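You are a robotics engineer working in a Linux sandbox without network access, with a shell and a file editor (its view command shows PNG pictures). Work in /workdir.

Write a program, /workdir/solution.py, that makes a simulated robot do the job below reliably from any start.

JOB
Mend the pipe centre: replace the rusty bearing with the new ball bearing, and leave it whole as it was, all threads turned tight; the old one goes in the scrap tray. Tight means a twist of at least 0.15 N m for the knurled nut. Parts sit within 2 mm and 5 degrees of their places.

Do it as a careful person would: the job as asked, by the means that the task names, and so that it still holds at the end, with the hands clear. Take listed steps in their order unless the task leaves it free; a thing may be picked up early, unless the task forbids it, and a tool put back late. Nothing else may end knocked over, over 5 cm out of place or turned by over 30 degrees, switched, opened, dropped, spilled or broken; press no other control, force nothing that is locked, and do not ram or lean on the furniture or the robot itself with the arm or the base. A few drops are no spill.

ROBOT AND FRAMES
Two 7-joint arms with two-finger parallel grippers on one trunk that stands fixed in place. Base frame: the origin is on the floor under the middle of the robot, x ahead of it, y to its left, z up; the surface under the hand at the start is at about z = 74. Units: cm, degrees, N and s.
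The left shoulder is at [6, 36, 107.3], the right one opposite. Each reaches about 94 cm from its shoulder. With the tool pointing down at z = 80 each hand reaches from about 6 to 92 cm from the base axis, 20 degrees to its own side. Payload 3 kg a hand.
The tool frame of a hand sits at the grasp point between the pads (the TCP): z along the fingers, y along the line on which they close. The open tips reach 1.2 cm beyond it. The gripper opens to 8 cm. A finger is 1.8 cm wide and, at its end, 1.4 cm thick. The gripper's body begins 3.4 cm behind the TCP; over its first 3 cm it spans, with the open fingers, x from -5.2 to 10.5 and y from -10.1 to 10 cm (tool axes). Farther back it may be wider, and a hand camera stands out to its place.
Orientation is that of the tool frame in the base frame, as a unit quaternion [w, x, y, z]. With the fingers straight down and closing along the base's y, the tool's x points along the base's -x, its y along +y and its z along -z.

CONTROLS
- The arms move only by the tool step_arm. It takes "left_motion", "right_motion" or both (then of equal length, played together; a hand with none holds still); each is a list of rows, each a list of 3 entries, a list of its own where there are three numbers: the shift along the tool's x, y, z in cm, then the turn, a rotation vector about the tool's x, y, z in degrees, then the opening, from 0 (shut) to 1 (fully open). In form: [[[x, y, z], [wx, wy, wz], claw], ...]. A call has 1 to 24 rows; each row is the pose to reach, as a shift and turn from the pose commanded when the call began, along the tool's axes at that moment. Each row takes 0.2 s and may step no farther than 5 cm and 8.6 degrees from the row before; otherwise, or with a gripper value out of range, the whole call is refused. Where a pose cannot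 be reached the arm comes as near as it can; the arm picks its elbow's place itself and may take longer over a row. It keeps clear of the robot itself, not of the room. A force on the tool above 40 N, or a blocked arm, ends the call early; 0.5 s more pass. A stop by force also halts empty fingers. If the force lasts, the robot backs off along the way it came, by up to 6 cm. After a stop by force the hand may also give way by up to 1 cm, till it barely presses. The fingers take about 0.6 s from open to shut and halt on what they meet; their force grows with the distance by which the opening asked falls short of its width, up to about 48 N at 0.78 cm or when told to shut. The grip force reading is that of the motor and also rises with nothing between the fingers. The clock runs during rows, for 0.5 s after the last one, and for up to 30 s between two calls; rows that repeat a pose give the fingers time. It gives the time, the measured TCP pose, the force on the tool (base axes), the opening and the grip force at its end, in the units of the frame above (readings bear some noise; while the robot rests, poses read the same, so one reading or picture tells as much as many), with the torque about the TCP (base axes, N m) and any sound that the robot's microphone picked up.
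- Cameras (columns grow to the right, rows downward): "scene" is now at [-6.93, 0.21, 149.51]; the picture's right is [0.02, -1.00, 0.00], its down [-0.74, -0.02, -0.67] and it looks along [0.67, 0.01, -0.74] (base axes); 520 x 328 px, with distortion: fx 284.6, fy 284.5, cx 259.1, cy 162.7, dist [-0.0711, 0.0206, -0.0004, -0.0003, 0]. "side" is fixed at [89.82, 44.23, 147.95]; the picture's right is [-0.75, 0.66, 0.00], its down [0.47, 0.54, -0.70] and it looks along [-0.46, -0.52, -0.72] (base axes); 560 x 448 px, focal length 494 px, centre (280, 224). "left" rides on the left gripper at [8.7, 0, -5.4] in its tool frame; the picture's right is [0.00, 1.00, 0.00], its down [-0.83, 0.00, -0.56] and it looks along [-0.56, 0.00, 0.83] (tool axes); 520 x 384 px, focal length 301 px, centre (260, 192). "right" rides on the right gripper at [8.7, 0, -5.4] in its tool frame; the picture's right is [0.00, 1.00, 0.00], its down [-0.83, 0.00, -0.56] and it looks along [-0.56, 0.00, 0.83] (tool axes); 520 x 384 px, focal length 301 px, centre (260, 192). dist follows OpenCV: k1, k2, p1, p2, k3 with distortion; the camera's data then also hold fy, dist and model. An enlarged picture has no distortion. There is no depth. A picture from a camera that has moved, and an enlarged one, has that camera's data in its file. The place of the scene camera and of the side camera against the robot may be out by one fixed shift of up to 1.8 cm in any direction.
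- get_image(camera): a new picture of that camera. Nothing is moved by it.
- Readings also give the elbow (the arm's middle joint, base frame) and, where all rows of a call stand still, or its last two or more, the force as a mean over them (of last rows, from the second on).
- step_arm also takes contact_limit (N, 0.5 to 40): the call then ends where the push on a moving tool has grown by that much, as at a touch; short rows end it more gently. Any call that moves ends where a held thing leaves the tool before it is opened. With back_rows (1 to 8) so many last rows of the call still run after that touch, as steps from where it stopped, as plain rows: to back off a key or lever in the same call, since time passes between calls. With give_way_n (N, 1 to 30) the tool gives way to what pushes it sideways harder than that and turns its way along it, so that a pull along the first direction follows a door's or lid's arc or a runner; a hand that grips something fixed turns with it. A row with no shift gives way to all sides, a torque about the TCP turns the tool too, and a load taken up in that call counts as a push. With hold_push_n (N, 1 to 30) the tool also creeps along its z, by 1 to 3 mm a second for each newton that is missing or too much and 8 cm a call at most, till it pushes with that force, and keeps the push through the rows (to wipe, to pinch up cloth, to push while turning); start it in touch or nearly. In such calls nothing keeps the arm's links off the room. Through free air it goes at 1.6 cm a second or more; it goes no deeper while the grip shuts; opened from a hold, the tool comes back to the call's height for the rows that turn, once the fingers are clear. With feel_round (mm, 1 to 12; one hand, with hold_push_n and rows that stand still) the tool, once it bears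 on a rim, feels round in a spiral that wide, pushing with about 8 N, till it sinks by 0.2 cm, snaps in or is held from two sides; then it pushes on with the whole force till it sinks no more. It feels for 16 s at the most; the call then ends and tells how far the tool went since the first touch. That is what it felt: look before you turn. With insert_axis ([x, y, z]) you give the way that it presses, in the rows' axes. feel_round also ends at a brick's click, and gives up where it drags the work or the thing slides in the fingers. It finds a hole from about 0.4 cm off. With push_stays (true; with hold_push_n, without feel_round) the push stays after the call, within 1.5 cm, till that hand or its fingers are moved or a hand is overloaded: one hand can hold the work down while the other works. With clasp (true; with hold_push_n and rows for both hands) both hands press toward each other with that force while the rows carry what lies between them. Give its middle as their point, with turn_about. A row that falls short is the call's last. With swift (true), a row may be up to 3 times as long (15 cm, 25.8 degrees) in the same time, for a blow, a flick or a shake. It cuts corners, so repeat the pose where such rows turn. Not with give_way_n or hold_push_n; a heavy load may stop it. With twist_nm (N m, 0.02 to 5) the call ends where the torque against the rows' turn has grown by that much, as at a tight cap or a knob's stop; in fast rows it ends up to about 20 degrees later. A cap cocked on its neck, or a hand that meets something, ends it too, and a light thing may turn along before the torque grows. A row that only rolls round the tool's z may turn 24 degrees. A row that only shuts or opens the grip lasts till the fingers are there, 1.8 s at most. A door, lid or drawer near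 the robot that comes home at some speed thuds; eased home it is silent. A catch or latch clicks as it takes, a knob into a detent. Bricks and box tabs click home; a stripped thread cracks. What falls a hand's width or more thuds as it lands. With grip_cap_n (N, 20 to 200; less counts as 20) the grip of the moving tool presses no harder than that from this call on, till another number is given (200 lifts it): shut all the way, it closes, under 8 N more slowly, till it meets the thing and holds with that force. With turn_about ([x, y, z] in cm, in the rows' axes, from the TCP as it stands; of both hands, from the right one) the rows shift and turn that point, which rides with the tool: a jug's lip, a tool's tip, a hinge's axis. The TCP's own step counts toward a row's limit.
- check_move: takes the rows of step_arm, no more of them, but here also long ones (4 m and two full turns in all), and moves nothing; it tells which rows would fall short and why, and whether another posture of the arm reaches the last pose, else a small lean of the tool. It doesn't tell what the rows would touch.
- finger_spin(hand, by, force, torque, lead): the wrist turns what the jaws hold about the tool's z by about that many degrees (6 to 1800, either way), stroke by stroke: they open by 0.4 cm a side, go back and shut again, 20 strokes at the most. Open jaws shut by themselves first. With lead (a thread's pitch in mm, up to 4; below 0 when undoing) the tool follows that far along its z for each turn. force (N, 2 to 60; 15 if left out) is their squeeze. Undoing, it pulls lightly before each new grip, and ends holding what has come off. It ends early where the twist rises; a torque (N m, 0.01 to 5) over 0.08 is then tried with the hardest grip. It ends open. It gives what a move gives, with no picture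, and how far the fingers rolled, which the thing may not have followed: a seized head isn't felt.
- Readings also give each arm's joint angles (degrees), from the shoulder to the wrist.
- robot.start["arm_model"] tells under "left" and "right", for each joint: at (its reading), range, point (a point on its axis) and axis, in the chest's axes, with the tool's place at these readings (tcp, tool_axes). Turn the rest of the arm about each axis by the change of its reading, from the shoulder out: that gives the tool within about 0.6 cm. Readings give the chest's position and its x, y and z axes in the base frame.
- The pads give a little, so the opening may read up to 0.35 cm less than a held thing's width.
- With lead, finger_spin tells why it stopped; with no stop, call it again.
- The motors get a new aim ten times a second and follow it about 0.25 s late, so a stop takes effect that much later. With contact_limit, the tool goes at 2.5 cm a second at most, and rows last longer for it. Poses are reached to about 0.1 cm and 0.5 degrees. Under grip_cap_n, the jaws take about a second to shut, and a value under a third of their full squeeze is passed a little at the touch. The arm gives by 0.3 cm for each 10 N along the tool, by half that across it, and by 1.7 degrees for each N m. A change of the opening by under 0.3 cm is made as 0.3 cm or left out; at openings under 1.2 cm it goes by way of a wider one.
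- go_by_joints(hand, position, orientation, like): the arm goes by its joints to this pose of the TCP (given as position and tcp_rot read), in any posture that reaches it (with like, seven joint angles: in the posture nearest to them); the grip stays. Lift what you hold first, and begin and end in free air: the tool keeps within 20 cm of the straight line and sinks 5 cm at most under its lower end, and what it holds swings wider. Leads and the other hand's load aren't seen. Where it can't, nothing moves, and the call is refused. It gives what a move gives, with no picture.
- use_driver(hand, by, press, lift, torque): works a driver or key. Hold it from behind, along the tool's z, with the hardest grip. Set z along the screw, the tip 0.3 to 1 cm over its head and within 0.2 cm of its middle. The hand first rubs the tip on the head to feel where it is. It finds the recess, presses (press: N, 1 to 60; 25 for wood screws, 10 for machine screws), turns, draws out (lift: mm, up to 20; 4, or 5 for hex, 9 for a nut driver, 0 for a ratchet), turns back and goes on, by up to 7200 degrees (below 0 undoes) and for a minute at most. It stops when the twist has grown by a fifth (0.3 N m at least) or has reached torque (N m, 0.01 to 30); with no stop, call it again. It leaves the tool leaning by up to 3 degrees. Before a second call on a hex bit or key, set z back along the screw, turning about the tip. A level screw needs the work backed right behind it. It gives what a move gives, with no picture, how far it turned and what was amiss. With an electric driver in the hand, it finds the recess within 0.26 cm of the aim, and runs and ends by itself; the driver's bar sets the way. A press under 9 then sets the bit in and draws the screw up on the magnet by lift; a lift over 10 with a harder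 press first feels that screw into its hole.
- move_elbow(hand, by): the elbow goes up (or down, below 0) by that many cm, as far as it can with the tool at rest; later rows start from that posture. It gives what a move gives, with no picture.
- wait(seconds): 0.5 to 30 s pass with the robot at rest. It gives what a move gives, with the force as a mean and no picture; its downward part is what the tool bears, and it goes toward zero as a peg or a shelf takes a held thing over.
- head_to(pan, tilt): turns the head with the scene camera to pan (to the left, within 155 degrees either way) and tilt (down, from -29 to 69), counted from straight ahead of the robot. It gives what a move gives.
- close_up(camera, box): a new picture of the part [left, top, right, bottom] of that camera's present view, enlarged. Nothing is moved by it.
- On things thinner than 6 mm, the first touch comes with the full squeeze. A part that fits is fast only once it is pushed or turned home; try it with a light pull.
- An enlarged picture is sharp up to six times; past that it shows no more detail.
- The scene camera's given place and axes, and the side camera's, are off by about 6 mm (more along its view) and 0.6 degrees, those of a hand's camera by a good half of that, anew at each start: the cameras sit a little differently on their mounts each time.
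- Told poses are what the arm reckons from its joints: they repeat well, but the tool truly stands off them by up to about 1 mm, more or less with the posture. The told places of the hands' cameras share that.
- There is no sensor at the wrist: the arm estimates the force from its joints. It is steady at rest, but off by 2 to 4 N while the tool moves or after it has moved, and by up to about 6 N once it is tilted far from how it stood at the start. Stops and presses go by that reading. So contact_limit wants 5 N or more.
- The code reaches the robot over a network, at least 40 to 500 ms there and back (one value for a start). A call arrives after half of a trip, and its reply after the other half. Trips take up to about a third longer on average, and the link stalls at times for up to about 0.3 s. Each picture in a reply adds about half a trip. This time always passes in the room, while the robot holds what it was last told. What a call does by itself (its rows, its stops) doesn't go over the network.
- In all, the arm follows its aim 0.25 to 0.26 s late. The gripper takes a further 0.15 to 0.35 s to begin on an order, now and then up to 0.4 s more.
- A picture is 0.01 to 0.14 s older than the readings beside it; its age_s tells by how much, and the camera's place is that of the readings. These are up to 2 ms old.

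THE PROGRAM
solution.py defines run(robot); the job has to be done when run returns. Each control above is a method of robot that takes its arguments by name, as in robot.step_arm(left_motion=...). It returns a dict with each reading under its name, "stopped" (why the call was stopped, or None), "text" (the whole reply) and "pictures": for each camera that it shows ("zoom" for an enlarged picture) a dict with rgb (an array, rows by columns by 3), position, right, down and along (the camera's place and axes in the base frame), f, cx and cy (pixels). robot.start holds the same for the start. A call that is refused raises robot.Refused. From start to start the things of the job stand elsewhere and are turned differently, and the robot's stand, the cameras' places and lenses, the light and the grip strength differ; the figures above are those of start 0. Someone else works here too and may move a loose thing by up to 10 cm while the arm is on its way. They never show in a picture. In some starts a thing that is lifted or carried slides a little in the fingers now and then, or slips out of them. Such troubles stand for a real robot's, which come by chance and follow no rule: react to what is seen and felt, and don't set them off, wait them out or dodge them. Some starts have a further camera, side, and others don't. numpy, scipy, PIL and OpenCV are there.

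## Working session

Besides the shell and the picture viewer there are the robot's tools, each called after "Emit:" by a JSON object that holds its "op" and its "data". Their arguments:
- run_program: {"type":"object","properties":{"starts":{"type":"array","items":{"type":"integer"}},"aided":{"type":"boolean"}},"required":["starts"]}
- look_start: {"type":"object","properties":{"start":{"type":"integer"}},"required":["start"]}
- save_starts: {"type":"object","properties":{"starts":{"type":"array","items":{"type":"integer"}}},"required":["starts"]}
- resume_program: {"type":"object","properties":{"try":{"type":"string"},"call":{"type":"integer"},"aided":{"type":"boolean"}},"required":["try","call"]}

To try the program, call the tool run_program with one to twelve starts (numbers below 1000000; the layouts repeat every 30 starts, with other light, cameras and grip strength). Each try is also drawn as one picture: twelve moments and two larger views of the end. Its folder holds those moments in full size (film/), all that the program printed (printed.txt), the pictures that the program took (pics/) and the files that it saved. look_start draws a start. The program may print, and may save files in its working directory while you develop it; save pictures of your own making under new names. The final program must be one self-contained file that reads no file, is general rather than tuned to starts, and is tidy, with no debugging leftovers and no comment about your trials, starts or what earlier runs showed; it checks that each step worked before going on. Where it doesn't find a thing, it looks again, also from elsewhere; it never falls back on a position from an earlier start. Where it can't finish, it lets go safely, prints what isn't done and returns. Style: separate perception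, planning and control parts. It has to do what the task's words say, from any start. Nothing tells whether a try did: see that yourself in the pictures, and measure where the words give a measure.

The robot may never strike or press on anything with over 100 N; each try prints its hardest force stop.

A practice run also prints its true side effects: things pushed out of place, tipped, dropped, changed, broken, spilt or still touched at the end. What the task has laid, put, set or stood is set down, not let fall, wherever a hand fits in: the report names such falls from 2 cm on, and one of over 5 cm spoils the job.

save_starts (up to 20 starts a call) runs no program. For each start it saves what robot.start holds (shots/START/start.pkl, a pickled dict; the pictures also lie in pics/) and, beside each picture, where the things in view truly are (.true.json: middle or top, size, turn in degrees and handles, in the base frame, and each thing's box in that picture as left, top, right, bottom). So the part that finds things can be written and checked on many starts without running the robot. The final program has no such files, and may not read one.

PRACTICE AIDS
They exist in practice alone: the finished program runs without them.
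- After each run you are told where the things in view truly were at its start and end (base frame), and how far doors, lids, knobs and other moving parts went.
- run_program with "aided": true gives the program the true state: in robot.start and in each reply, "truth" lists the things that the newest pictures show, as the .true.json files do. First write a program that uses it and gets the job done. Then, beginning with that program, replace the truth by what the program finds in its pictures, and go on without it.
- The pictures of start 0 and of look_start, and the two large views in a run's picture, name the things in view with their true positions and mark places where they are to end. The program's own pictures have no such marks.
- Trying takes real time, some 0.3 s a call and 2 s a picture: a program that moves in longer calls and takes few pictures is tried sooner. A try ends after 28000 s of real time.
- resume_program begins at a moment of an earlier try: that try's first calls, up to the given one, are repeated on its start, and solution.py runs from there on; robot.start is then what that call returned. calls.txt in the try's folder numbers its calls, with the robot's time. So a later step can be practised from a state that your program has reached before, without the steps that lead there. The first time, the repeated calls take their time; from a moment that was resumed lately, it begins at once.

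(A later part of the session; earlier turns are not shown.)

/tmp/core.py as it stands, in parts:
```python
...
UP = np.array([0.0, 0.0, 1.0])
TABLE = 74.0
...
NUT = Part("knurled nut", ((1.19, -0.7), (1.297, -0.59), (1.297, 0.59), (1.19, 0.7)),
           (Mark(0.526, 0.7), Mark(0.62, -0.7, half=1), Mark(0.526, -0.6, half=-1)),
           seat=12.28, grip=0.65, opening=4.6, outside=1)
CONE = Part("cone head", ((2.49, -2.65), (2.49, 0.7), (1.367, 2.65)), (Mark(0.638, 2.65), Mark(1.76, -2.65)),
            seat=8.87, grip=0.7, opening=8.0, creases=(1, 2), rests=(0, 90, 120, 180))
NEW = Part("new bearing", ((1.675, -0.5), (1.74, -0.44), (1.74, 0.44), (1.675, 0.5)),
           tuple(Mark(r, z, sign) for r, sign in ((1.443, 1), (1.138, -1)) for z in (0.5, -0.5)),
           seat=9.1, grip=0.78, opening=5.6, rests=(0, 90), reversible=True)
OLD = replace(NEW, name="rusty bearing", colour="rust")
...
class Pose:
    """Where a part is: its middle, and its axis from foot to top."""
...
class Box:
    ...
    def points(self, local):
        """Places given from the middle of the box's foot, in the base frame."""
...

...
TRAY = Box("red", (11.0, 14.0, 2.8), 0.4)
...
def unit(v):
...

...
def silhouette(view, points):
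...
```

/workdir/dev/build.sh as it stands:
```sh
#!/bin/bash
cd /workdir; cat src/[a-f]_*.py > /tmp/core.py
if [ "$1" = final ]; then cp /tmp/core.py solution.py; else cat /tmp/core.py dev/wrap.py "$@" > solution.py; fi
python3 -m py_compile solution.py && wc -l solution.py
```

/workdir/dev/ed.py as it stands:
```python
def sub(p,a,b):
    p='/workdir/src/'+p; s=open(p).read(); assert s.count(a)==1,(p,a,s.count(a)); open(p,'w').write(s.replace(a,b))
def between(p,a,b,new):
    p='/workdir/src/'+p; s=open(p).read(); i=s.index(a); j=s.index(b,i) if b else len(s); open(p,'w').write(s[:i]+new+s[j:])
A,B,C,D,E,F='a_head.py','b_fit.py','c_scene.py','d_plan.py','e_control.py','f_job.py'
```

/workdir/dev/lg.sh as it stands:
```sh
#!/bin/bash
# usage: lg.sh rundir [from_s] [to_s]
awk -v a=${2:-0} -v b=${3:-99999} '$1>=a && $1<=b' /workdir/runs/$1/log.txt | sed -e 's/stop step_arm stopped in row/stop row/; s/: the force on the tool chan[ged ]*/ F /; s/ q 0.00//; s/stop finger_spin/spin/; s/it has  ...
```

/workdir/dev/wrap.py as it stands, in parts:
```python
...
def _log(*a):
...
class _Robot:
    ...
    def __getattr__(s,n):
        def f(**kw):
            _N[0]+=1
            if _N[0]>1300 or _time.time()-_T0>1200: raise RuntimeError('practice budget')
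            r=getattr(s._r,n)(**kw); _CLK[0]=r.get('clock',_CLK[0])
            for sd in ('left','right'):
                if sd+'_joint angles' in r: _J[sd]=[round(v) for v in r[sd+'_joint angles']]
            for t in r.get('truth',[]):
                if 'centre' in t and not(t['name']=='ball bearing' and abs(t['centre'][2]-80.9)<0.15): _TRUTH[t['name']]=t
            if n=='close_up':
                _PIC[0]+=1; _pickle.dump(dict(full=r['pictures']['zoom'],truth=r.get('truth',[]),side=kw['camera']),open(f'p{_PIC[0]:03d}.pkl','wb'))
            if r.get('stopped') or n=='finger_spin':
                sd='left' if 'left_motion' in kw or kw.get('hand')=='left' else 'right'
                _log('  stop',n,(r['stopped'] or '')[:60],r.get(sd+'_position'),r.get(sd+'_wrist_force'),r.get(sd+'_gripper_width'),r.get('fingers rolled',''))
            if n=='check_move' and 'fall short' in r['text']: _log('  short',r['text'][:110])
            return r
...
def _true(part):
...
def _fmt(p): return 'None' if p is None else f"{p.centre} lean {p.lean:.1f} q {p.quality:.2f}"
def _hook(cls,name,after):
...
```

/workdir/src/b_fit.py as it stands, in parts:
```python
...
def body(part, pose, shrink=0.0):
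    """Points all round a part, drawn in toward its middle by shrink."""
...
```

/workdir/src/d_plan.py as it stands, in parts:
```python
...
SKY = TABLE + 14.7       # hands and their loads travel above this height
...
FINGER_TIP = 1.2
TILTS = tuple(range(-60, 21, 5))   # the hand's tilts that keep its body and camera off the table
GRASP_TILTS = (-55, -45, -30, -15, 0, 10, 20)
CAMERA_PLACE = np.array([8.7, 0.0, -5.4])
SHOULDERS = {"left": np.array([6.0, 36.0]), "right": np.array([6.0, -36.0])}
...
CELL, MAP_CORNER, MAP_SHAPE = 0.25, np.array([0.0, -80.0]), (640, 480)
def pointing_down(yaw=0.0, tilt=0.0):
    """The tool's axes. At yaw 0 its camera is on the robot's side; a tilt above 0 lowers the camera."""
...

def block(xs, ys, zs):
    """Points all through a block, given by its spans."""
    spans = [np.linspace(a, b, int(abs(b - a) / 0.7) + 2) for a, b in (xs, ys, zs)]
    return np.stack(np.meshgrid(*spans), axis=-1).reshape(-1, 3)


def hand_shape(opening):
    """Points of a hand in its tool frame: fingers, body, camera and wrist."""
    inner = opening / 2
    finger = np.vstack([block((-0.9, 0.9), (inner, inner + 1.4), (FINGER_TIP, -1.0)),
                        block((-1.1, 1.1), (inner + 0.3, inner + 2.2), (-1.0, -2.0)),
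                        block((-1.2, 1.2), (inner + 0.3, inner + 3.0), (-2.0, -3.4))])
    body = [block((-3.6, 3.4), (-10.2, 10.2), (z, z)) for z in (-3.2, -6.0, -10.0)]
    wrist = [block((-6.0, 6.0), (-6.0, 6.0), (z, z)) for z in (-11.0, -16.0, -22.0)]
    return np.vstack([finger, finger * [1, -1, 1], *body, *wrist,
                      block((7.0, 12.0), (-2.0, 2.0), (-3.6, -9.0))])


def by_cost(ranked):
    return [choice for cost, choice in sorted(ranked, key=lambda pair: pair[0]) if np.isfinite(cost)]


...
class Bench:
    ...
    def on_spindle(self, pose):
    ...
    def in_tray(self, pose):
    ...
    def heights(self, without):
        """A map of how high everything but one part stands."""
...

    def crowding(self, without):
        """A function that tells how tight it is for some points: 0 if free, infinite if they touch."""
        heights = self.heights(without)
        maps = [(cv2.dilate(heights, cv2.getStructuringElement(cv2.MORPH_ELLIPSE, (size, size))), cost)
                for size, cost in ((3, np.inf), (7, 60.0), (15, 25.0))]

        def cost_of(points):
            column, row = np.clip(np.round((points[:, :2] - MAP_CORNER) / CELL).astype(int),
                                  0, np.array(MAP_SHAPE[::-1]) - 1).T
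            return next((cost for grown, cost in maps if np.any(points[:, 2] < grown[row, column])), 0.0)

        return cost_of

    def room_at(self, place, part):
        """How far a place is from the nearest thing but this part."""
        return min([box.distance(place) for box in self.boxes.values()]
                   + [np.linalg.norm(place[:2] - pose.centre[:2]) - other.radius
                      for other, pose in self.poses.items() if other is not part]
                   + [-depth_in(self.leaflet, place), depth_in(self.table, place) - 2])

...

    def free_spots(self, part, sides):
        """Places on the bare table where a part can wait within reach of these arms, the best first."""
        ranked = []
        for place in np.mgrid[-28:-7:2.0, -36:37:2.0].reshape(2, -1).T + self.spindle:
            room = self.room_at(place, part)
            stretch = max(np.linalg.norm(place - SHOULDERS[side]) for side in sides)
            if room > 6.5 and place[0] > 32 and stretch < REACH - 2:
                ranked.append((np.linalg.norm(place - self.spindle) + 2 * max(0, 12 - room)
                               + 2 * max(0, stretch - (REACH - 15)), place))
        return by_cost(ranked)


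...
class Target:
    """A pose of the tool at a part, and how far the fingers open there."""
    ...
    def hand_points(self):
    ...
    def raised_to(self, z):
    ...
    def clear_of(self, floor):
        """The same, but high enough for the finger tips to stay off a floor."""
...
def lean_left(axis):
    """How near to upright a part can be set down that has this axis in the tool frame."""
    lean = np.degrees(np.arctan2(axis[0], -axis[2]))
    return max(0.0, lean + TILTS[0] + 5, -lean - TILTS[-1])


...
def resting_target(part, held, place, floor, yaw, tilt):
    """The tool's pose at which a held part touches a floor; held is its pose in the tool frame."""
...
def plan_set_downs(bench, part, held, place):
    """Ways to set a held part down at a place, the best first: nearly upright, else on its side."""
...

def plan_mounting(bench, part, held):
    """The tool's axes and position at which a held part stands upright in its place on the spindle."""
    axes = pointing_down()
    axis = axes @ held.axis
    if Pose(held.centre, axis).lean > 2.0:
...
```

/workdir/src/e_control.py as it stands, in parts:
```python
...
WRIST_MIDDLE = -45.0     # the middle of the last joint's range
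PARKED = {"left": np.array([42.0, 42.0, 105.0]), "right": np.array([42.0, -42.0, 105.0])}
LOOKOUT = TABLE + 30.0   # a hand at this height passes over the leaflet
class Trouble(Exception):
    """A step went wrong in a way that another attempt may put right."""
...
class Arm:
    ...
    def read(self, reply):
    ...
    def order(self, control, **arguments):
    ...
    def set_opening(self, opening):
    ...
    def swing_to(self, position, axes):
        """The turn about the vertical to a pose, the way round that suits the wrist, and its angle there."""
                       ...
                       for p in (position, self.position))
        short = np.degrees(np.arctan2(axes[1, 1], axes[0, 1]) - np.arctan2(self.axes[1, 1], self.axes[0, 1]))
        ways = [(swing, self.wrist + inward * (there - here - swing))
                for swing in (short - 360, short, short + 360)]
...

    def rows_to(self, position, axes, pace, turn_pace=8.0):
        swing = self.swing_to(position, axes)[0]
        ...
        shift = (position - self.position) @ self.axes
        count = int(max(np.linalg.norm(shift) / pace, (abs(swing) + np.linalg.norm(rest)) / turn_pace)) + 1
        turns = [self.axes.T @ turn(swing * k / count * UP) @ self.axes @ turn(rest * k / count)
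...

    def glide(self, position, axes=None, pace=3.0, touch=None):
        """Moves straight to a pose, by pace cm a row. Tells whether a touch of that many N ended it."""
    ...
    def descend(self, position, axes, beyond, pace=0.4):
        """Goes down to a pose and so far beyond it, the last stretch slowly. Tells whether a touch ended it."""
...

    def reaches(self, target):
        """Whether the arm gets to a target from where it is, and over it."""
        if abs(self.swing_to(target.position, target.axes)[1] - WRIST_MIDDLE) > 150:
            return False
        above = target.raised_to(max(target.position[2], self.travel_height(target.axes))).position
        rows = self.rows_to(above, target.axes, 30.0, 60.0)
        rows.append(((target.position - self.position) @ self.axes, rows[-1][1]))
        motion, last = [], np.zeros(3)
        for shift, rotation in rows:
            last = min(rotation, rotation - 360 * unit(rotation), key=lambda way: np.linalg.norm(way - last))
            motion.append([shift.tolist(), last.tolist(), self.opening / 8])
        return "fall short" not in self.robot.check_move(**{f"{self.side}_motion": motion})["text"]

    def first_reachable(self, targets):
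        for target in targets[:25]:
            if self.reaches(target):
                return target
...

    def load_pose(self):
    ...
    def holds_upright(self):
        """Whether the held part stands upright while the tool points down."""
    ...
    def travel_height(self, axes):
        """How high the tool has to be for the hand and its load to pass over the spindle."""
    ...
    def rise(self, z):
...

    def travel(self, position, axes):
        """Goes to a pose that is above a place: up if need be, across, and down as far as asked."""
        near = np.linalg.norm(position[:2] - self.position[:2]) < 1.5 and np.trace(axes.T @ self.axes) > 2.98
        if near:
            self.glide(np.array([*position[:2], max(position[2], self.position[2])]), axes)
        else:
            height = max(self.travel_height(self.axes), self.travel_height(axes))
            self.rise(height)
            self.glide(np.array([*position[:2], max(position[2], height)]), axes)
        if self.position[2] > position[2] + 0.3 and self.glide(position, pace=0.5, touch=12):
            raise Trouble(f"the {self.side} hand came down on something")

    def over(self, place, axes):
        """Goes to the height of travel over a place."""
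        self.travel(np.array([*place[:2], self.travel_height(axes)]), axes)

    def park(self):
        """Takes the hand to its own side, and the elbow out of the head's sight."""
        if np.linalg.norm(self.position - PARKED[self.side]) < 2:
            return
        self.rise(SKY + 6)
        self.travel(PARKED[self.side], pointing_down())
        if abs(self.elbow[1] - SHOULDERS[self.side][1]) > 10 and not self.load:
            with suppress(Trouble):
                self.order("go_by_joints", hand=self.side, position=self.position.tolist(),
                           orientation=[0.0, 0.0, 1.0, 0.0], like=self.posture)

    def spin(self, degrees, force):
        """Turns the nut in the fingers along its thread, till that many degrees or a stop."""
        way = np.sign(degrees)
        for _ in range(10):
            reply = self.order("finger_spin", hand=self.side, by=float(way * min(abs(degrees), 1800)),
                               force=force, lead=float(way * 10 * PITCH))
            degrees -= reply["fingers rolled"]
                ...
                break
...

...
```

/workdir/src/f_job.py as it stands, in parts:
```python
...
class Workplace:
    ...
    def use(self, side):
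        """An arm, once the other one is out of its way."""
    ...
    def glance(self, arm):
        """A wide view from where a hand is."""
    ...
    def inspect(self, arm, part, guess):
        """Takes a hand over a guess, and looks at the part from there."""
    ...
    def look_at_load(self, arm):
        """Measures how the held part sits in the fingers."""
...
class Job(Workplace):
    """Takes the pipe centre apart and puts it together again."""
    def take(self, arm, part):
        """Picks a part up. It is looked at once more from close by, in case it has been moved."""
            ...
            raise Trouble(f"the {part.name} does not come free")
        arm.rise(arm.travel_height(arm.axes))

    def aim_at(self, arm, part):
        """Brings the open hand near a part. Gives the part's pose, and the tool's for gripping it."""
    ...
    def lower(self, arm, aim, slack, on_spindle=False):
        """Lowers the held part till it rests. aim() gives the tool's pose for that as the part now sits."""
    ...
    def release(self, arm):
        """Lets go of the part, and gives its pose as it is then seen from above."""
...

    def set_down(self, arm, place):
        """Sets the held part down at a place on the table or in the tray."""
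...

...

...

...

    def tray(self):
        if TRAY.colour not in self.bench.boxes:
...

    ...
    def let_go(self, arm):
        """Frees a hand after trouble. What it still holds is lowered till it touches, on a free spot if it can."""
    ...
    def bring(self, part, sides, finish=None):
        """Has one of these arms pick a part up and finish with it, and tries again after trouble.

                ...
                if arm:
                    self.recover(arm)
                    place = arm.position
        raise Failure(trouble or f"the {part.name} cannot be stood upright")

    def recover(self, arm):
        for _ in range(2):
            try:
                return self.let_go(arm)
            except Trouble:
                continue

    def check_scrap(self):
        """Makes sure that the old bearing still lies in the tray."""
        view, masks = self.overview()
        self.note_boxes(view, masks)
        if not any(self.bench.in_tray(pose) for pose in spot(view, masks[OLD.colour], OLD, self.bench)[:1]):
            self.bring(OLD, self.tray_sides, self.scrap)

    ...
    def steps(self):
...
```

```bash
cd /workdir; ls runs/019_start0 runs/019_start0/* | head -40; tail -15 runs/019_start0/calls.txt | cut -c1-220; cat runs/019_start0/printed.txt | cut -c1-200; cat runs/019_start0/log.txt | cut -c1-200
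```

```text
runs/019_start0/calls.txt
runs/019_start0/film.png
runs/019_start0/log.txt
runs/019_start0/p001.pkl
runs/019_start0/p002.pkl
runs/019_start0/p003.pkl
runs/019_start0/p004.pkl
runs/019_start0/p005.pkl
runs/019_start0/p006.pkl
runs/019_start0/p007.pkl
runs/019_start0/p008.pkl
runs/019_start0/p009.pkl
runs/019_start0/p010.pkl
runs/019_start0/p011.pkl
runs/019_start0/p012.pkl
runs/019_start0/p013.pkl
runs/019_start0/p014.pkl
runs/019_start0/p015.pkl
runs/019_start0/printed.txt
runs/019_start0/solution.py

runs/019_start0:
calls.txt
film
film.png
log.txt
p001.pkl
p002.pkl
p003.pkl
p004.pkl
p005.pkl
p006.pkl
p007.pkl
p008.pkl
p009.pkl
p010.pkl
p011.pkl
p012.pkl
p013.pkl
p014.pkl
78 200.1 s step_arm
79 201.8 s step_arm
80 203.3 s step_arm
81 204.8 s step_arm
82 210.2 s step_arm
83 212.8 s step_arm
84 214.5 s step_arm
85 216.9 s step_arm
86 218.0 s step_arm
87 219.2 s step_arm
88 220.4 s step_arm
89 221.6 s step_arm
90 222.8 s step_arm
91 226.4 s step_arm
92 227.6 s step_arm
tilt 20 True 1.480000000000004 model 1.4354492739361917
tilt 25 True 1.519999999999996 model 1.8087111075564528
tilt 30 True 1.519999999999996 model 2.8823085463760196
tilt 35 True 1.519999999999996 model 3.933969876772182
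tilt -45 True 1.5100000000000051 model 1.4849242404917498
tilt -55 True 1.6099999999999994 model 1.4255285634813477
tilt -65 True 2.8299999999999983 model 1.9103295957617021
tilt -75 True 3.8400000000000034 model 2.948545461606682
calls 92 pics 15 real 74 []
Traceback (most recent call last):
  File "solution.py", line 1565, in run
    try: _run(_Robot(robot))
         ~~~~^^^^^^^^^^^^^^^
  File "solution.py", line 1578, in _run
    arm.glide(p+[0,0,12],pointing_down())
    ~~~~~~~~~^^^^^^^^^^^^^^^^^^^^^^^^^^^^
  File "solution.py", line 971, in glide
    raise Trouble(f"the {self.side} arm does not get where it should")
<run_path>.Trouble: the right arm does not get where it should
  37.9 # 20 p08 cal left [-0.31  0.03  0.33 -0.2  -0.26 -0.08] [56.9  -5.04]
  74.7 # 37 p15 cal right [0.14 0.21 0.56 0.13 0.07 0.01] [56.97 -4.96]
  74.7 # 37 p15 survey {'navy': (array([56.97, -4.96]), 0), 'red': (array([54.84, 20.06]), 3), 'azure': (array([ 63.12, -28.72]), -10)} leaflet 16.4
  93.4 # 43 p15   stop step_arm stopped in row 3 (right hand): the force on the tool changed [41.98, -9.98, 75.48] [1.1, 1.3, 0.6] 5.0 
 109.5 # 48 p15   stop step_arm stopped in row 22 (right hand): the force on the tool change [41.99, -10.03, 75.52] [0.5, -0.2, 0.8] 5.0 
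 126.8 # 54 p15   stop step_arm stopped in row 3 (right hand): the force on the tool changed [41.97, -10.02, 75.52] [2.0, 1.0, -0.5] 5.0 
 143.9 # 60 p15   stop step_arm stopped in row 4 (right hand): the force on the tool changed [41.98, -10.01, 75.52] [1.4, 0.4, -0.1] 5.0 
 168.4 # 67 p15   stop step_arm stopped in row 3 (right hand): the force on the tool changed [42.02, -9.96, 75.51] [2.6, 1.5, 0.9] 5.0 
 185.7 # 73 p15   stop step_arm stopped in row 3 (right hand): the force on the tool changed [41.98, -10.01, 75.61] [1.8, -2.2, 4.7] 5.0 
 200.1 # 78 p15   stop step_arm stopped in row 15 (right hand): the force on the tool change [42.02, -9.93, 76.83] [2.9, 0.6, 0.0] 5.0 
 212.8 # 83 p15   stop step_arm stopped in row 8 (right hand): the force on the tool changed [42.01, -9.96, 77.84] [1.9, 0.1, 0.0] 5.0 
```

```bash
cd /workdir; cat runs/018_start3/printed.txt | cut -c1-160; grep -n -i 'rusty\|old' runs/018_start3/log.txt | cut -c1-170; echo; grep -n -i 'rusty\|old' runs/018_start11/log.txt | cut -c1-170
```

```text
Trying again: the knurled nut slipped out of the fingers.
Trying again: the cone head slipped out of the fingers.
Trying again: the rusty bearing slipped out of the fingers.
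Trying again: the cone head is not where it was.
Trying again: the knurled nut slipped out of the fingers.
Trying again: the nut does not run down its thread.
Trying again: the nut does not run down its thread.
Trying again: the nut does not run down its thread.
Trying again: the nut does not come tight.
Trying again: the nut does not run down its thread.
The pipe centre is mended and its nut is tight; the rusty bearing lies in the scrap tray.
calls 693 pics 109 real 1014 ['wist 0.01', 'wist -0.02', 'wist -0.01', 'wist -0.06', 'wist 0.0', 'wist -0.02', 'wist 0.01', 'wist 0.0', 'wist 0.01', 'wist -0.01
31: 366.5 #133 p33 look l rusty bearing [56.84  4.86 83.11] lean 0.2 q 0.90  
32: 377.8 #140 p33 took rusty bearing 3.41 [16, 22, 16, 117, -9, 42, 37]
34: 397.2 #151 p35 look r rusty bearing [54.64 19.34 74.5 ] lean 0.0 q 0.98  
35: 397.2 #151 p35 search done rusty bearing
36: 411.9 #157 p36 look l rusty bearing [54.63 19.25 74.5 ] lean 0.0 q 0.98  
38: 422.0 #162 p37 look l rusty bearing [54.63 19.21 74.5 ] lean 0.0 q 1.00  
39: 433.1 #167 p37 took rusty bearing 3.31 [-6, 11, 25, 134, -8, 36, -65]
40: 436.1 #170 p39 load rusty bearing [ 0.22 -0.08  0.77] [54.76 29.95 89.2 ] lean 0.2 q 0.00 
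42: 447.9 #177 p40 load rusty bearing [ 0.24 -0.06  0.79] [54.97 29.79 74.86] lean 0.3 q 0.00 
43: 451.3 #180 p41 look l rusty bearing [54.84 29.65 74.9 ] lean 0.0 q 1.00  

19: 315.8 # 89 p26 look r rusty bearing [61.97 -5.07 83.11] lean 0.1 q 0.87 true [62.0, -5.0, 83.1] 0 
20: 326.7 # 96 p26 took rusty bearing 3.38 [16, 28, 13, 107, -9, 46, 34]
22: 338.2 #105 p28 look r rusty bearing [60.76 10.38 74.5 ] lean 0.0 q 0.95 true [60.8, 10.4, 74.5] 0 
23: 338.2 #105 p28 search done rusty bearing
24: 348.5 #110 p29 look l rusty bearing [60.91 10.46 74.5 ] lean 0.0 q 0.93 true [60.8, 10.4, 74.5] 0 
26: 358.8 #115 p30 look l rusty bearing [60.94 10.5  74.5 ] lean 0.0 q 0.83 true [60.8, 10.4, 74.5] 0 
27: 370.1 #120 p30 took rusty bearing 3.38 [5, 24, 20, 115, -11, 43, -58]
28: 373.1 #123 p32 load rusty bearing [-0.15  0.05  0.87] [60.22 20.07 89.14] lean 0.1 q 0.00 true [60.1, 20.0, 89.2] 0
30: 383.4 #129 p33 load rusty bearing [-0.1   0.06  0.87] [60.18 20.12 74.89] lean 1.2 q 0.00 true [60.1, 20.1, 74.9] 1
31: 387.2 #132 p34 look l rusty bearing [60.18 20.11 74.9 ] lean 0.0 q 1.00 true [60.1, 20.1, 74.9] 0 
```

```bash
cd /workdir; W=170 dev/lg.sh 018_start3 360 460; echo; W=170 dev/lg.sh 018_start11 310 390; ls runs/018_start3 | grep -v pkl; grep -h -B1 -A3 -i drop runs/018_start3/*.txt | head -20
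```

```text
 366.5 #133 p33 look l rusty [56.84 4.86 83.11] lean 0.2 q 0.90 
 377.8 #140 p33 took rusty 3.41 [16, 22, 16, 117, -9, 42, 37]
 380.1 #141 p33 stop row 9 (left hand): the held thing left the tool; [55.05, 30.04, 89.96] [-0.5, -0.5, -2.0] 0.0 
 397.2 #151 p35 look r rusty [54.64 19.34 74.5 ] lean 0.0 q 0.98 
 397.2 #151 p35 search done rusty
 411.9 #157 p36 look l rusty [54.63 19.25 74.5 ] lean 0.0 q 0.98 
 411.9 #158 p36 target [54.63 19.25 75.28] -90 0 5.6
 422.0 #162 p37 look l rusty [54.63 19.21 74.5 ] lean 0.0 q 1.00 
 433.1 #167 p37 took rusty 3.31 [-6, 11, 25, 134, -8, 36, -65]
 436.1 #170 p39 load rusty [ 0.22 -0.08 0.77] [54.76 29.95 89.2 ] lean 0.2 
 446.2 #175 p39 stop row 8 (left hand) F [55.21, 29.85, 75.65] [-1.1, 1.8, -0.2] 3.31 
 447.9 #177 p40 load rusty [ 0.24 -0.06 0.79] [54.97 29.79 74.86] lean 0.3 
 451.3 #180 p41 look l rusty [54.84 29.65 74.9 ] lean 0.0 q 1.00 

 310.6 # 85 p25 look r cone [ 45.92 -19.08 76.65] lean 0.0 q 0.71 true [45.9, -19.1, 76.7] 0 
 315.8 # 89 p26 look r rusty [61.97 -5.07 83.11] lean 0.1 q 0.87 true [62.0, -5.0, 83.1] 0 
 326.7 # 96 p26 took rusty 3.38 [16, 28, 13, 107, -9, 46, 34]
 328.8 # 97 p26 stop row 8 (right hand): the held thing left the tool; [60.59, 14.95, 89.9] [-3.1, 0.3, -0.9] 0.0 
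 338.2 #105 p28 look r rusty [60.76 10.38 74.5 ] lean 0.0 q 0.95 true [60.8, 10.4, 74.5] 0 
 338.2 #105 p28 search done rusty
 348.5 #110 p29 look l rusty [60.91 10.46 74.5 ] lean 0.0 q 0.93 true [60.8, 10.4, 74.5] 0 
 348.5 #111 p29 target [60.91 10.46 75.28] -90 0 5.6
 358.8 #115 p30 look l rusty [60.94 10.5 74.5 ] lean 0.0 q 0.83 true [60.8, 10.4, 74.5] 0 
 370.1 #120 p30 took rusty 3.38 [5, 24, 20, 115, -11, 43, -58]
 373.1 #123 p32 load rusty [-0.15 0.05 0.87] [60.22 20.07 89.14] lean 0.1 true [60.1, 20.0, 89.2] 0
 373.1 #124 p32 target [60.08 20.11 75.93] 0 -5 5.6
 383.4 #129 p33 load rusty [-0.1 0.06 0.87] [60.18 20.12 74.89] lean 1.2 true [60.1, 20.1, 74.9] 1
 387.2 #132 p34 look l rusty [60.18 20.11 74.9 ] lean 0.0 q 1.00 true [60.1, 20.1, 74.9] 0 
calls.txt
film
film.png
log.txt
pics
printed.txt
solution.py
```

```bash
cd /workdir; cat > /tmp/e.py <<'E'
exec(open('/workdir/dev/ed.py').read())
sub(D,"TILTS = tuple(range(-60, 21, 5))   # the hand's tilts that keep its body and camera off the table\nGRASP_TILTS = (-55, -45, -30, -15, 0, 10, 20)",
 "TILTS = tuple(range(-50, 31, 5))   # the hand's tilts that keep its body and camera off the table\nGRASP_TILTS = (-50, -40, -30, -15, 0, 10, 20, 30)")
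between(D,"    body = [block((-3.6","def by_cost",'''    housing = [block((back, 3.4), (-10.2, 10.2), (z, z))
               for back, z in ((-3.6, -3.2), (-5.2, -4.5), (-5.2, -7.0), (-5.2, -10.0))]
    wrist = [block((-6.0, 6.0), (-6.0, 6.0), (z, z)) for z in (-11.0, -16.0, -22.0)]
    camera = block((7.0, 10.5), (-2.2, 2.2), (-4.4, -9.0))
    return np.vstack([finger, finger * [1, -1, 1], *housing, *wrist, camera])


''')
sub(D,"Points of a hand in its tool frame: fingers, body, camera and wrist.","Points of a hand in its tool frame.")
sub(D,"def block(xs",'''def yaw_of(axes):
    return float(np.degrees(np.arctan2(-axes[0, 1], axes[1, 1])))


def angle_between(axes, other):
    return float(np.degrees(Rotation.from_matrix(axes.T @ other).magnitude()))


def block(xs''')
sub(D,"    return max(0.0, lean + TILTS[0] + 5, -lean - TILTS[-1])","    return max(0.0, lean + TILTS[0], -lean - TILTS[-1])")
sub(E,"        short = np.degrees(np.arctan2(axes[1, 1], axes[0, 1]) - np.arctan2(self.axes[1, 1], self.axes[0, 1]))\n","        short = yaw_of(axes) - yaw_of(self.axes)\n")
between(E,"    def reaches(self","    def first_reachable",'''    def reaches(self, target):
        """Whether the arm gets to a target from where it is, by way of the height of travel."""
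        swing, wrist = self.swing_to(target.position, target.axes)
        if abs(wrist - WRIST_MIDDLE) > 150:
            return False
        above = target.raised_to(max(target.position[2], self.travel_height(target.axes))).position
        poses = [(self.position + share * (above - self.position), pointing_down(yaw_of(self.axes) + share * swing))
                 for share in np.linspace(0, 1, 8)] + [(above, target.axes), (target.position, target.axes)]
        motion, last = [], np.zeros(3)
        for position, axes in poses:
            rotation = Rotation.from_matrix(self.axes.T @ axes).as_rotvec(degrees=True)
            last = min(rotation, rotation - 360 * unit(rotation), key=lambda way: np.linalg.norm(way - last))
            motion.append([((position - self.position) @ self.axes).tolist(), last.tolist(), self.opening / 8])
        return "fall short" not in self.robot.check_move(**{f"{self.side}_motion": motion})["text"]

''')
sub(E,"    def rows_to(self, position, axes, pace, turn_pace=8.0):","    def rows_to(self, position, axes, pace):")
sub(E,"(abs(swing) + np.linalg.norm(rest)) / turn_pace)) + 1","(abs(swing) + np.linalg.norm(rest)) / 8)) + 1")
between(E,"    def travel(self","    def over(self",'''    def travel(self, position, axes):
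        """Goes to a pose: up if need be, across with the tool pointing down, and down as far as asked."""
        if np.linalg.norm(position[:2] - self.position[:2]) < 1.5 and angle_between(axes, self.axes) < 8:
            self.glide(np.array([*position[:2], max(position[2], self.position[2])]), axes)
        else:
            height = max(map(self.travel_height, (self.axes, pointing_down(), axes)))
            above = np.array([*position[:2], max(position[2], height)])
            self.rise(height)
            self.turn_to(pointing_down(yaw_of(self.axes)))
            self.glide(above, pointing_down(yaw_of(axes)))
            self.turn_to(axes)
        if self.position[2] > position[2] + 0.3 and self.glide(position, axes, pace=0.5, touch=12):
            raise Trouble(f"the {self.side} hand came down on something")

    def turn_to(self, axes):
        if angle_between(axes, self.axes) > 1:
            self.glide(self.position, axes)

''')
between(E,"    def park(self","    def spin(self",'''    def park(self):
        """Takes the hand to its own side, and the arm into a plain posture out of the head's sight."""
        place = PARKED[self.side]
        if np.linalg.norm(self.position - place) < 2:
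            return
        with suppress(Trouble):
            self.rise(SKY + 6)
            self.travel(place, pointing_down())
        if np.linalg.norm(self.position - place) > 2:
            self.glide(place)
        awkward = abs(self.elbow[1] - SHOULDERS[self.side][1]) > 10 or angle_between(self.axes, pointing_down()) > 5
        if awkward and not self.load:
            with suppress(Trouble):
                self.order("go_by_joints", hand=self.side, position=place.tolist(),
                           orientation=[0.0, 0.0, 1.0, 0.0], like=self.posture)

''')
E
python3 /tmp/e.py; dev/build.sh
```

```text
1597 solution.py
```

```bash
cd /workdir; cat > /tmp/e.py <<'E'
exec(open('/workdir/dev/ed.py').read())
sub(F,'''                if arm:
                    self.recover(arm)
                    place = arm.position
''','''                if arm:
                    place = self.recover(arm)
''')
between(F,"    def recover(self","    def check_scrap",'''    def recover(self, arm):
        """Empties a hand and takes it clear. Gives the place where it let go."""
        for _ in range(2):
            with suppress(Trouble):
                self.let_go(arm)
                break
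        place = arm.position
        with suppress(Trouble):
            arm.park()
        return place

''')
E
python3 /tmp/e.py
cat > dev/probe.py <<'E'

import fcntl as _f
def _mode():
    with open('/tmp/modes.txt','r+') as f:
        _f.flock(f,_f.LOCK_EX); l=f.read().split('\n'); f.seek(0); f.truncate(); f.write('\n'.join(l[1:])); print('MODE',l[0]); return l[0].split()
def _tip(job,part,times):
    """turns a part over by tilted regrasps"""
    arm=job.use(job.fitter); b=job.bench
    for k in range(times):
        pose=job.inspect(arm,part,b.poses[part])
        yaw=0 if k==0 else min(((pose.heading+w+180)%360-180 for w in (0,180)),key=abs)
        t=Target(pose.centre+0.3*UP,yaw,30,part.opening).clear_of(TABLE)
        arm.set_opening(part.opening); arm.travel(t.position+4.5*UP,t.axes); arm.descend(t.position,t.axes,0)
        held=Pose((pose.centre-arm.position)@arm.axes*[1,0,1],unit(pose.axis@arm.axes*[1,0,1]))
        arm.set_opening(0); arm.load,arm.held=part,held; del b.poses[part]; arm.rise(84)
        g=resting_target(part,arm.held,pose.centre,TABLE,yaw,-50); arm.glide(g.position+5*UP,g.axes)
        job.lower(arm,lambda:(resting_target(part,arm.held,pose.centre,TABLE,yaw,-50).position,g.axes),0.6)
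        print('tipped',part.name,_fmt(job.release(arm)),_true(part))
def _drop(job,part,where,z,tilt=0,yaw=0):
    arm=job.use(job.fitter); job.take(arm,part)
    arm.travel(np.array([*where,z]),pointing_down(yaw,tilt))
    arm.set_opening(8.0); job.robot.wait(seconds=2); arm.rise(SKY+2); print('dropped',part.name,'at',where,z)
def _run(robot):
    m=_mode(); job=Job(robot)
    for name,step in job.steps():
        b=job.bench
        try:
            if 'rusty' in name:
                tray=job.tray().centre
                if 'old_table' in m: _drop(job,OLD,(b.spindle+tray)/2,90)
                if 'old_tray' in m: _drop(job,OLD,tray,90)
                if 'old_low' in m: _drop(job,OLD,tray,78.9); continue
                if 'old_near' in m: _drop(job,OLD,tray-[0,10],79)
            if 'new bearing' in name:
                for k in (1,2):
                    if f'new{k}' in m: job.bring(NEW,lambda:[job.fitter]); _tip(job,NEW,k)
            if 'cone head back' in name:
                for k in (1,2):
                    if f'cone{k}' in m: _tip(job,CONE,k)
            if 'screw' in name:
                for k in (1,2):
                    if f'nut{k}' in m: _tip(job,NUT,k)
        except Trouble as e: print('probe trouble',e); job.recover(job.arms[job.fitter])
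        step()
    print('done')
E
sed -i 's/>1300 or _time.time()-_T0>1200/>1500 or _time.time()-_T0>1500/' dev/wrap.py
printf 'old_table nut2\nold_tray new2\nold_low cone2\nold_near cone1 nut1 new1\n' > /tmp/modes.txt; dev/build.sh dev/probe.py
```

```text
1645 solution.py
```

Emit:
{"op": "run_program", "data": {"starts": [0,1,4,10], "aided": true}}

```text
start 0: the program ran to its end; ended at 1248 s after 446 calls; force stops 0; side effects: pc bearing old was dropped, not set down; picture: runs/020_start0/film.png
truly, at the start (base frame, cm): ball bearing middle [63.5, -29.0, 76.5], turned -91.0 degrees; cone head middle [57.0, -5.0, 82.8], turned -90.0 degrees; knurled nut middle [57.0, -5.0, 86.3], turned -90.0 degrees; scrap top [55.0, 20.0, 74.4], turned -87.0 degrees; scrap tray middle [55.0, 20.0, 75.4], turned -87.0 degrees; bearing carton middle [63.5, -29.0, 75.0], turned -97.0 degrees
truly, at the end (base frame, cm): ball bearing middle [57.0, -5.0, 83.1], turned -90.0 degrees; cone head middle [57.0, -5.0, 82.8], turned -90.0 degrees; knurled nut middle [57.0, -5.0, 86.3], turned 74.0 degrees; rusty bearing middle [55.1, 20.0, 74.9], turned -90.0 degrees; scrap top [55.0, 20.0, 74.4], turned -87.0 degrees; bearing carton middle [63.5, -28.9, 75.0], turned -97.0 degrees; scrap tray middle [55.0, 20.0, 75.4], turned -87.0 degrees
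MODE old_tray new2
dropped rusty bearing at [54.84 19.97] 90
probe trouble the new bearing slipped out of the fingers
Trying again: the knurled nut slipped out of the fingers.
done
calls 446 pics 90 real 555 ['wist 0.65']

start 1: the program ran to its end; ended at 763 s after 267 calls; force stops 1, the hardest at 40 N; side effects: none; picture: runs/020_start1/film.png
truly, at the start (base frame, cm): ball bearing middle [55.2, -10.2, 76.5], turned -79.0 degrees; cone head middle [62.0, 0.0, 82.8], turned -90.0 degrees; knurled nut middle [62.0, 0.0, 86.3], turned -90.0 degrees; scrap top [60.0, 25.0, 74.4], turned -87.0 degrees; scrap tray middle [60.0, 25.0, 75.4], turned -87.0 degrees; bearing carton middle [55.2, -10.2, 75.0], turned -85.0 degrees
truly, at the end (base frame, cm): ball bearing middle [62.0, 0.0, 83.1], turned -94.0 degrees; cone head middle [62.0, 0.0, 82.8], turned -90.0 degrees; knurled nut middle [62.0, 0.0, 86.3], turned 75.0 degrees; rusty bearing middle [60.1, 25.0, 74.9], turned -44.0 degrees; scrap top [60.0, 25.0, 74.4], turned -87.0 degrees; scrap tray middle [60.0, 25.0, 75.4], turned -87.0 degrees
MODE old_table nut2
dropped rusty bearing at [60.91 12.4 ] 90
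probe trouble the right arm met something on its way
done
calls 267 pics 58 real 357 ['wist 0.42']

start 4: the program ran to its end; ended at 1111 s after 435 calls; force stops 1, the hardest at 40 N; side effects: none; picture: runs/020_start4/film.png
truly, at the start (base frame, cm): ball bearing middle [57.8, -17.8, 76.5], turned -73.0 degrees; cone head middle [57.0, -5.0, 82.8], turned -90.0 degrees; knurled nut middle [57.0, -5.0, 86.3], turned -90.0 degrees; scrap top [55.0, 20.0, 74.4], turned -87.0 degrees; leaflet middle [78.4, -15.6, 87.3], turned -78.0 degrees; bearing carton middle [57.8, -17.8, 75.0], turned -79.0 degrees; scrap tray middle [55.0, 20.0, 75.4], turned -87.0 degrees
truly, at the end (base frame, cm): ball bearing middle [57.0, -5.0, 83.1], turned -45.0 degrees; cone head middle [57.0, -5.0, 82.8], turned -75.0 degrees; knurled nut middle [57.0, -5.0, 86.3], turned -165.0 degrees; rusty bearing middle [55.0, 19.9, 74.9], turned 0.0 degrees; scrap top [55.0, 20.0, 74.4], turned -87.0 degrees; scrap tray middle [55.0, 20.0, 75.4], turned -87.0 degrees; bearing carton middle [57.8, -17.8, 75.0], turned -79.0 degrees
MODE old_near cone1 nut1 new1
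Trying again: the knurled nut slipped out of the fingers.
dropped rusty bearing at [55.08 10.15] 79
probe trouble the right arm met something on its way
tipped cone head [ 41.23 -19.06  76.49] lean 90.0 q 0.60 true [41.3, -19.1, 76.5] 90
probe trouble the knurled nut does not go down to its place
done
calls 435 pics 85 real 521 ['wist 0.53']

start 10: the program ran to its end; ended at 750 s after 246 calls; force stops 1, the hardest at 40 N; side effects: none; picture: runs/020_start10/film.png
truly, at the start (base frame, cm): ball bearing middle [45.2, -22.4, 76.5], turned -122.0 degrees; cone head middle [57.0, 0.0, 82.8], turned -90.0 degrees; knurled nut middle [57.0, 0.0, 86.3], turned -90.0 degrees; scrap top [55.0, 25.0, 74.4], turned -87.0 degrees; leaflet middle [76.9, -9.7, 87.3], turned -78.0 degrees; scrap tray middle [55.0, 25.0, 75.4], turned -87.0 degrees; bearing carton middle [45.2, -22.4, 75.0], turned -128.0 degrees; lid middle [92.0, -50.0, 89.3], turned -90.0 degrees
truly, at the end (base frame, cm): ball bearing middle [57.0, 0.0, 83.1], turned -121.0 degrees; cone head middle [57.0, 0.0, 82.8], turned -90.0 degrees; knurled nut middle [57.0, 0.0, 86.3], turned 87.0 degrees; rusty bearing middle [54.8, 24.8, 74.9], turned -90.0 degrees; scrap top [55.0, 25.0, 74.4], turned -87.0 degrees; bearing carton middle [45.2, -22.4, 75.0], turned -128.0 degrees; scrap tray middle [55.0, 25.0, 75.4], turned -87.0 degrees
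MODE old_low cone2
dropped rusty bearing at [54.8  24.77] 78.9
probe trouble the cone head does not go down to its place
done
calls 246 pics 52 real 329 ['wist 0.39']
```

```bash
cd /workdir; for r in 020_start1 020_start4 020_start10; do echo $r; grep -n -B4 -A4 '!!\|above 40\|stop.*force on the tool [^c]' runs/$r/log.txt | cut -c1-190 | sed 's/  */ /g'; done
```

```text
020_start1
40- 468.2 #189 p44 load cone head [-0.01 0.04 0.76] [62.04 -0. 91.3 ] lean 0.9 q 0.00 true [62.0, 0.0, 91.3] 1
41- 480.0 #195 p45 load cone head [-0.04 0.04 0.71] [62.03 -0.03 82.88] lean 0.1 q 0.00 true [62.0, 0.0, 82.8] 0
42- 484.6 #198 p46 look r cone head [61.99 -0.02 82.89] lean 0.9 q 0.80 true [62.0, 0.0, 82.8] 0 
43- 487.6 #202 p47 look r knurled nut [48.08 4. 74.7 ] lean 0.0 q 0.94 true [48.1, 4.0, 74.7] 0 
44: 507.8 #211 p47 stop step_arm stopped in row 11 (right hand): the force on the tool passed [48.92, 4.02, 80.6] [-0.3, 1.5, -0.4] 2.46 
45- 523.6 #218 p48 stop step_arm stopped in row 10 (right hand): the force on the tool change [45.97, 3.99, 75.96] [-0.5, 1.4, 2.8] 2.46 
46- 539.5 #226 p49 look r knurled nut None true [45.2, 4.0, 74.7] 0 guess [62.02 -0.01 86.28]
47: 543.6 #229 p50 first_reachable !! the right hand finds no free way there
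48- 546.2 #232 p51 look r knurled nut [45.2 3.99 74.7 ] lean 0.0 q 0.96 true [45.2, 4.0, 74.7] 0 
49- 546.2 #232 p51 search done knurled nut
50- 547.6 #235 p52 look r knurled nut [45.19 3.99 74.7 ] lean 0.0 q 0.96 true [45.2, 4.0, 74.7] 0 
51- 555.2 #240 p53 look r knurled nut [45.23 4. 74.7 ] lean 0.0 q 0.88 true [45.2, 4.0, 74.7] 0 
020_start4
41- 517.0 #194 p43 load new bearing [ 0.02 -0.11 0.83] [46.93 1. 89.23] lean 0.6 q 0.00 true [47.0, 1.0, 89.3] 0
42- 529.9 #201 p44 load new bearing [-0. -0. 0.82] [46.93 1.14 74.51] lean 0.1 q 0.00 true [47.1, 1.1, 74.5] 0
43- 534.2 #204 p45 look r new bearing [46.94 1.13 74.5 ] lean 0.0 q 0.88 true [47.0, 1.1, 74.5] 0 
44- 536.8 #207 p46 look r new bearing [46.93 1.18 74.5 ] lean 0.0 q 0.80 true [47.0, 1.1, 74.5] 0 
45: 558.5 #216 p46 stop step_arm stopped in row 11 (right hand): the force on the tool passed [47.93, 1.22, 81.25] [2.9, 0.2, -3.0] 3.31 
46- 574.4 #223 p47 stop step_arm stopped in row 10 (right hand): the force on the tool change [46.94, 1.07, 76.51] [0.7, 0.5, -1.6] 3.28 
47- 590.8 #231 p48 look r new bearing None true [46.6, 1.0, 74.5] 0 guess [56.91 -4.98 83.1 ]
48- 598.7 #237 p50 look r new bearing [46.54 1.1 74.5 ] lean 0.0 q 0.79 true [46.6, 1.0, 74.5] 0 
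49- 598.7 #237 p50 search done new bearing
--
80- 828.5 #369 p71 stop step_arm stopped in row 3 (right hand): the arm was blocked (hand on [41.43, -4.67, 79.43] [1.0, -0.8, 1.4] 2.45 
81- 830.2 #371 p72 load knurled nut [ 0.26 -0.02 0.91] [40.57 -4.69 79.03] lean 79.0 q 0.00 true [40.7, -4.7, 79.2] 80
82- 833.1 #373 p72 stop step_arm stopped in row 3 (right hand): the arm was blocked (hand on [41.4, -4.69, 79.38] [1.9, -1.0, 1.7] 2.45 
83- 834.8 #375 p73 load knurled nut [ 0.38 -0.02 0.8 ] [40.54 -4.71 79.15] lean 79.4 q 0.00 true [40.7, -4.7, 79.2] 80
84: 834.8 #375 p73 lower !! the knurled nut does not go down to its place
85- 850.7 #381 p74 stop step_arm stopped in row 10 (right hand): the force on the tool change [40.92, -4.94, 75.9] [-0.6, -0.5, 2.3] 2.45 
86- 870.4 #390 p75 look r knurled nut None true [40.2, -5.0, 74.7] 0 guess [56.91 -4.98 86.28]
87- 883.4 #398 p78 look r knurled nut [40.13 -4.96 74.7 ] lean 0.0 q 0.96 true [40.2, -5.0, 74.7] 0 
88- 883.4 #398 p78 search done knurled nut
020_start10
27- 420.5 #144 p32 stop step_arm stopped in row 5 (right hand): the force on the tool changed [47.26, -6.07, 80.49] [-1.2, -0.8, -6.2] 4.98 
28- 422.2 #146 p33 load cone head [ 0.07 -0.03 0.23] [47. -6.11 80.42] lean 79.4 q 0.00 true [46.9, -6.1, 80.4] 80
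29- 424.7 #148 p33 stop step_arm stopped in row 2 (right hand): the force on the tool changed [47.34, -6.1, 80.49] [0.4, 0.4, -5.8] 4.98 
30- 426.4 #150 p34 load cone head [ 0.06 -0.03 0.22] [47.06 -6.07 80.41] lean 78.8 q 0.00 true [47.0, -6.0, 80.4] 79
31: 428.6 #152 p34 stop step_arm stopped in row 1 (right hand): the force on the tool passed [47.22, -6.08, 80.57] [-5.0, -3.8, 2.6] 4.98 
32- 430.4 #154 p35 load cone head [ 0.07 -0.05 0.22] [47.04 -6.11 80.53] lean 79.3 q 0.00 true [47.0, -6.1, 80.5] 80
33- 432.9 #156 p35 stop step_arm stopped in row 2 (right hand): the force on the tool changed [47.19, -5.96, 80.53] [-5.1, -2.0, -3.4] 4.98 
34- 434.8 #158 p36 load cone head [ 0.09 -0.05 0.25] [47.01 -6. 80.47] lean 79.5 q 0.00 true [47.0, -6.0, 80.5] 80
35: 434.8 #158 p36 lower !! the cone head does not go down to its place
36- 449.7 #164 p37 stop step_arm stopped in row 10 (right hand): the force on the tool change [46.98, -5.99, 77.77] [1.1, 0.9, -4.3] 4.98 
37- 466.2 #172 p38 look r cone head None true [44.2, -6.1, 76.7] 0 guess [57.04 -0.07 82.87]
38- 474.6 #178 p40 look r cone head [44.27 -6.15 76.65] lean 0.0 q 0.85 true [44.2, -6.1, 76.7] 0 
39- 474.6 #178 p40 search done cone head
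```

```bash
cd /workdir; cat > /tmp/e.py <<'E'
exec(open('/workdir/dev/ed.py').read())
between(D,"    def crowding(self","    def room_at",'''    def skyline(self, without, margin):
        """A function that tells how high things stand within a margin of some points."""
        size = 2 * round(margin / CELL) + 1
        grown = cv2.dilate(self.heights(without), cv2.getStructuringElement(cv2.MORPH_ELLIPSE, (size, size)))

        def height_at(points):
            cells = np.round((points[:, :2] - MAP_CORNER) / CELL).astype(int)
            column, row = np.clip(cells, 0, np.array(MAP_SHAPE[::-1]) - 1).T
            return grown[row, column]

        return height_at

    def crowding(self, without):
        """A function that tells how tight it is for some points: 0 if free, infinite if they touch."""
        skylines = [(self.skyline(without, margin), cost)
                    for margin, cost in ((0.25, np.inf), (0.75, 60.0), (1.75, 25.0))]
        return lambda points: next(
            (cost for skyline, cost in skylines if np.any(points[:, 2] < skyline(points))), 0.0)

''')
sub(D,'''    def free_spots(self, part, sides):
        """Places on the bare table where a part can wait within reach of these arms, the best first."""''','''    def free_spots(self, part, sides, wanted):
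        """Places on the bare table that these arms reach, the best first: near, with the room wanted."""''')
sub(D,"2 * max(0, 12 - room)","2 * max(0, wanted - room)")
sub(D,"def plan_mounting(",'''def plan_low_way(bench, part, held, start, target):
    """A place on the way to a target from which a held part can go on just above the tray's rim."""
    skyline = bench.skyline(part, 1.75)
    shape = np.vstack([hand_shape(2 * part.radius), body(part, held)]) @ target.axes.T
    low = TABLE + TRAY.size[2] + 0.8 - shape[:, 2].min()
    places = [np.array([*place, low]) for place in np.linspace(target.position[:2], start[:2], 60)]
    for place, earlier in zip(places, places[1:]):
        if np.any(low + shape[:, 2] < skyline(earlier + shape) + 0.7):
            return place
    return places[-1]


def plan_mounting(''')
sub(F,'''        arm.rise(arm.travel_height(arm.axes))

    def aim_at''','''        if self.bench.on_spindle(pose):
            arm.rise(arm.travel_height(arm.axes))

    def aim_at''')
between(F,"    def set_down(self","    def tray(self",'''    def set_down(self, arm, place, target):
        """Sets the held part down at the place below it, with the tool turned as at the target."""
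        part, floor = arm.load, self.bench.floor(place)

        def aim():
            return resting_target(part, arm.held, place, floor, target.yaw, target.tilt).position, target.axes

        self.lower(arm, aim, 0.6)
        pose = self.release(arm)
        if pose is None:
            raise Trouble(f"the {part.name} is not where it was set down")
        return pose

    def ground_is(self, arm, colour, place, half):
        """Whether a hand sees nothing but one colour round a place."""
        view, masks = self.glance(arm)
        square = block((-half, half), (-half, half), (0, 0)) + [*place, self.bench.floor(place)]
        patch = silhouette(view, square)
        if arm.load:
            patch[silhouette(view, body(arm.load, arm.load_pose(), -0.3)) > 0] = 0
        return patch.any() and masks[colour][patch > 0].mean() > 0.94

    def bare_spot(self, arm, sides):
        """Carries the held part over a place that these arms reach and that is seen to be bare."""
        taken = []
        for _ in range(4):
            spots = [place for place in self.bench.free_spots(arm.load, sides, 12 if arm.holds_upright() else 19)
                     if all(np.linalg.norm(place - other) > 8 for other in taken)]
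            if not spots:
                break
            arm.over(spots[0], pointing_down())
            if self.ground_is(arm, "mat", spots[0], 4.0):
                return spots[0]
            taken.append(spots[0])
        raise Trouble("there is no free place on the table")

    def set_aside(self, arm, sides=()):
        """Sets the held part down on a free spot, as nearly upright as can be."""
        place = self.bare_spot(arm, {arm.side, *(sides or [self.fitter])})
        self.look_at_load(arm)
        target = arm.first_reachable(plan_set_downs(self.bench, arm.load, arm.held, place))
        arm.over(target.position, target.axes)
        self.set_down(arm, place, target)

    def scrap(self, arm):
        """Carries the old bearing low over the tray's rim, and sets it down in the middle."""
        bench = self.bench
        self.look_at_load(arm)
        for _ in range(4):
            place = self.tray().centre
            self.use(arm.side)
            target = arm.first_reachable(plan_set_downs(bench, OLD, arm.held, place))
            low = plan_low_way(bench, OLD, arm.held, arm.position, target)
            arm.travel(low, target.axes)
            arm.glide(target.raised_to(low[2]).position, target.axes, pace=1.5)
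            if self.ground_is(arm, TRAY.colour, place, 3.0):
                break
            del bench.boxes[TRAY.colour]
            arm.travel(np.array([*low[:2], LOOKOUT]), pointing_down())
            self.glance(arm)
        else:
            raise Trouble("the tray is not where it was")
        pose = self.set_down(arm, place, target)
        arm.rise(SKY + FINGER_TIP)
        self.glance(arm)
        if not bench.in_tray(pose):
            raise Trouble("the old bearing does not lie in the tray")

''')
E
python3 /tmp/e.py
python3 - <<'E'
s=open('/workdir/dev/probe.py').read()
i=s.index("    arm=job.use(job.fitter); b=job.bench\n    for k"); j=s.index("        t=Target")
s=s[:i]+'''    arm=job.use(job.fitter); b=job.bench
    job.take(arm,part); place=b.free_spots(part,[arm.side],22)[0]; arm.over(place,pointing_down()); job.set_down(arm,place,Target(place,0,0,part.opening))
    for k in range(times):
        pose=job.inspect(arm,part,b.poses[part])
        cr=b.crowding(part)
        yaws=(180,135,-135,90,-90,0) if k==0 else [min(((pose.heading+w+180)%360-180 for w in (0,180)),key=lambda y:abs((y-yaw+180)%360-180))]
        yaw=next(y for y in yaws if all(cr(T.hand_points())<30 and arm.reaches(T) for T in (Target(pose.centre+0.3*UP,y,tl,part.opening).clear_of(TABLE) for tl in (30,-50))) or k)
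'''+s[j:]
open('/workdir/dev/probe.py','w').write(s)
E
cat >> dev/wrap.py <<'E'
_hook(Job,'ground_is',lambda s,r,arm,c,pl,h:r or _log('ground not',c,pl))
E
printf 'nut2\nnew2\ncone2\ncone1 nut1 new1\n' > /tmp/modes.txt; dev/build.sh dev/probe.py
```

```text
1683 solution.py
```

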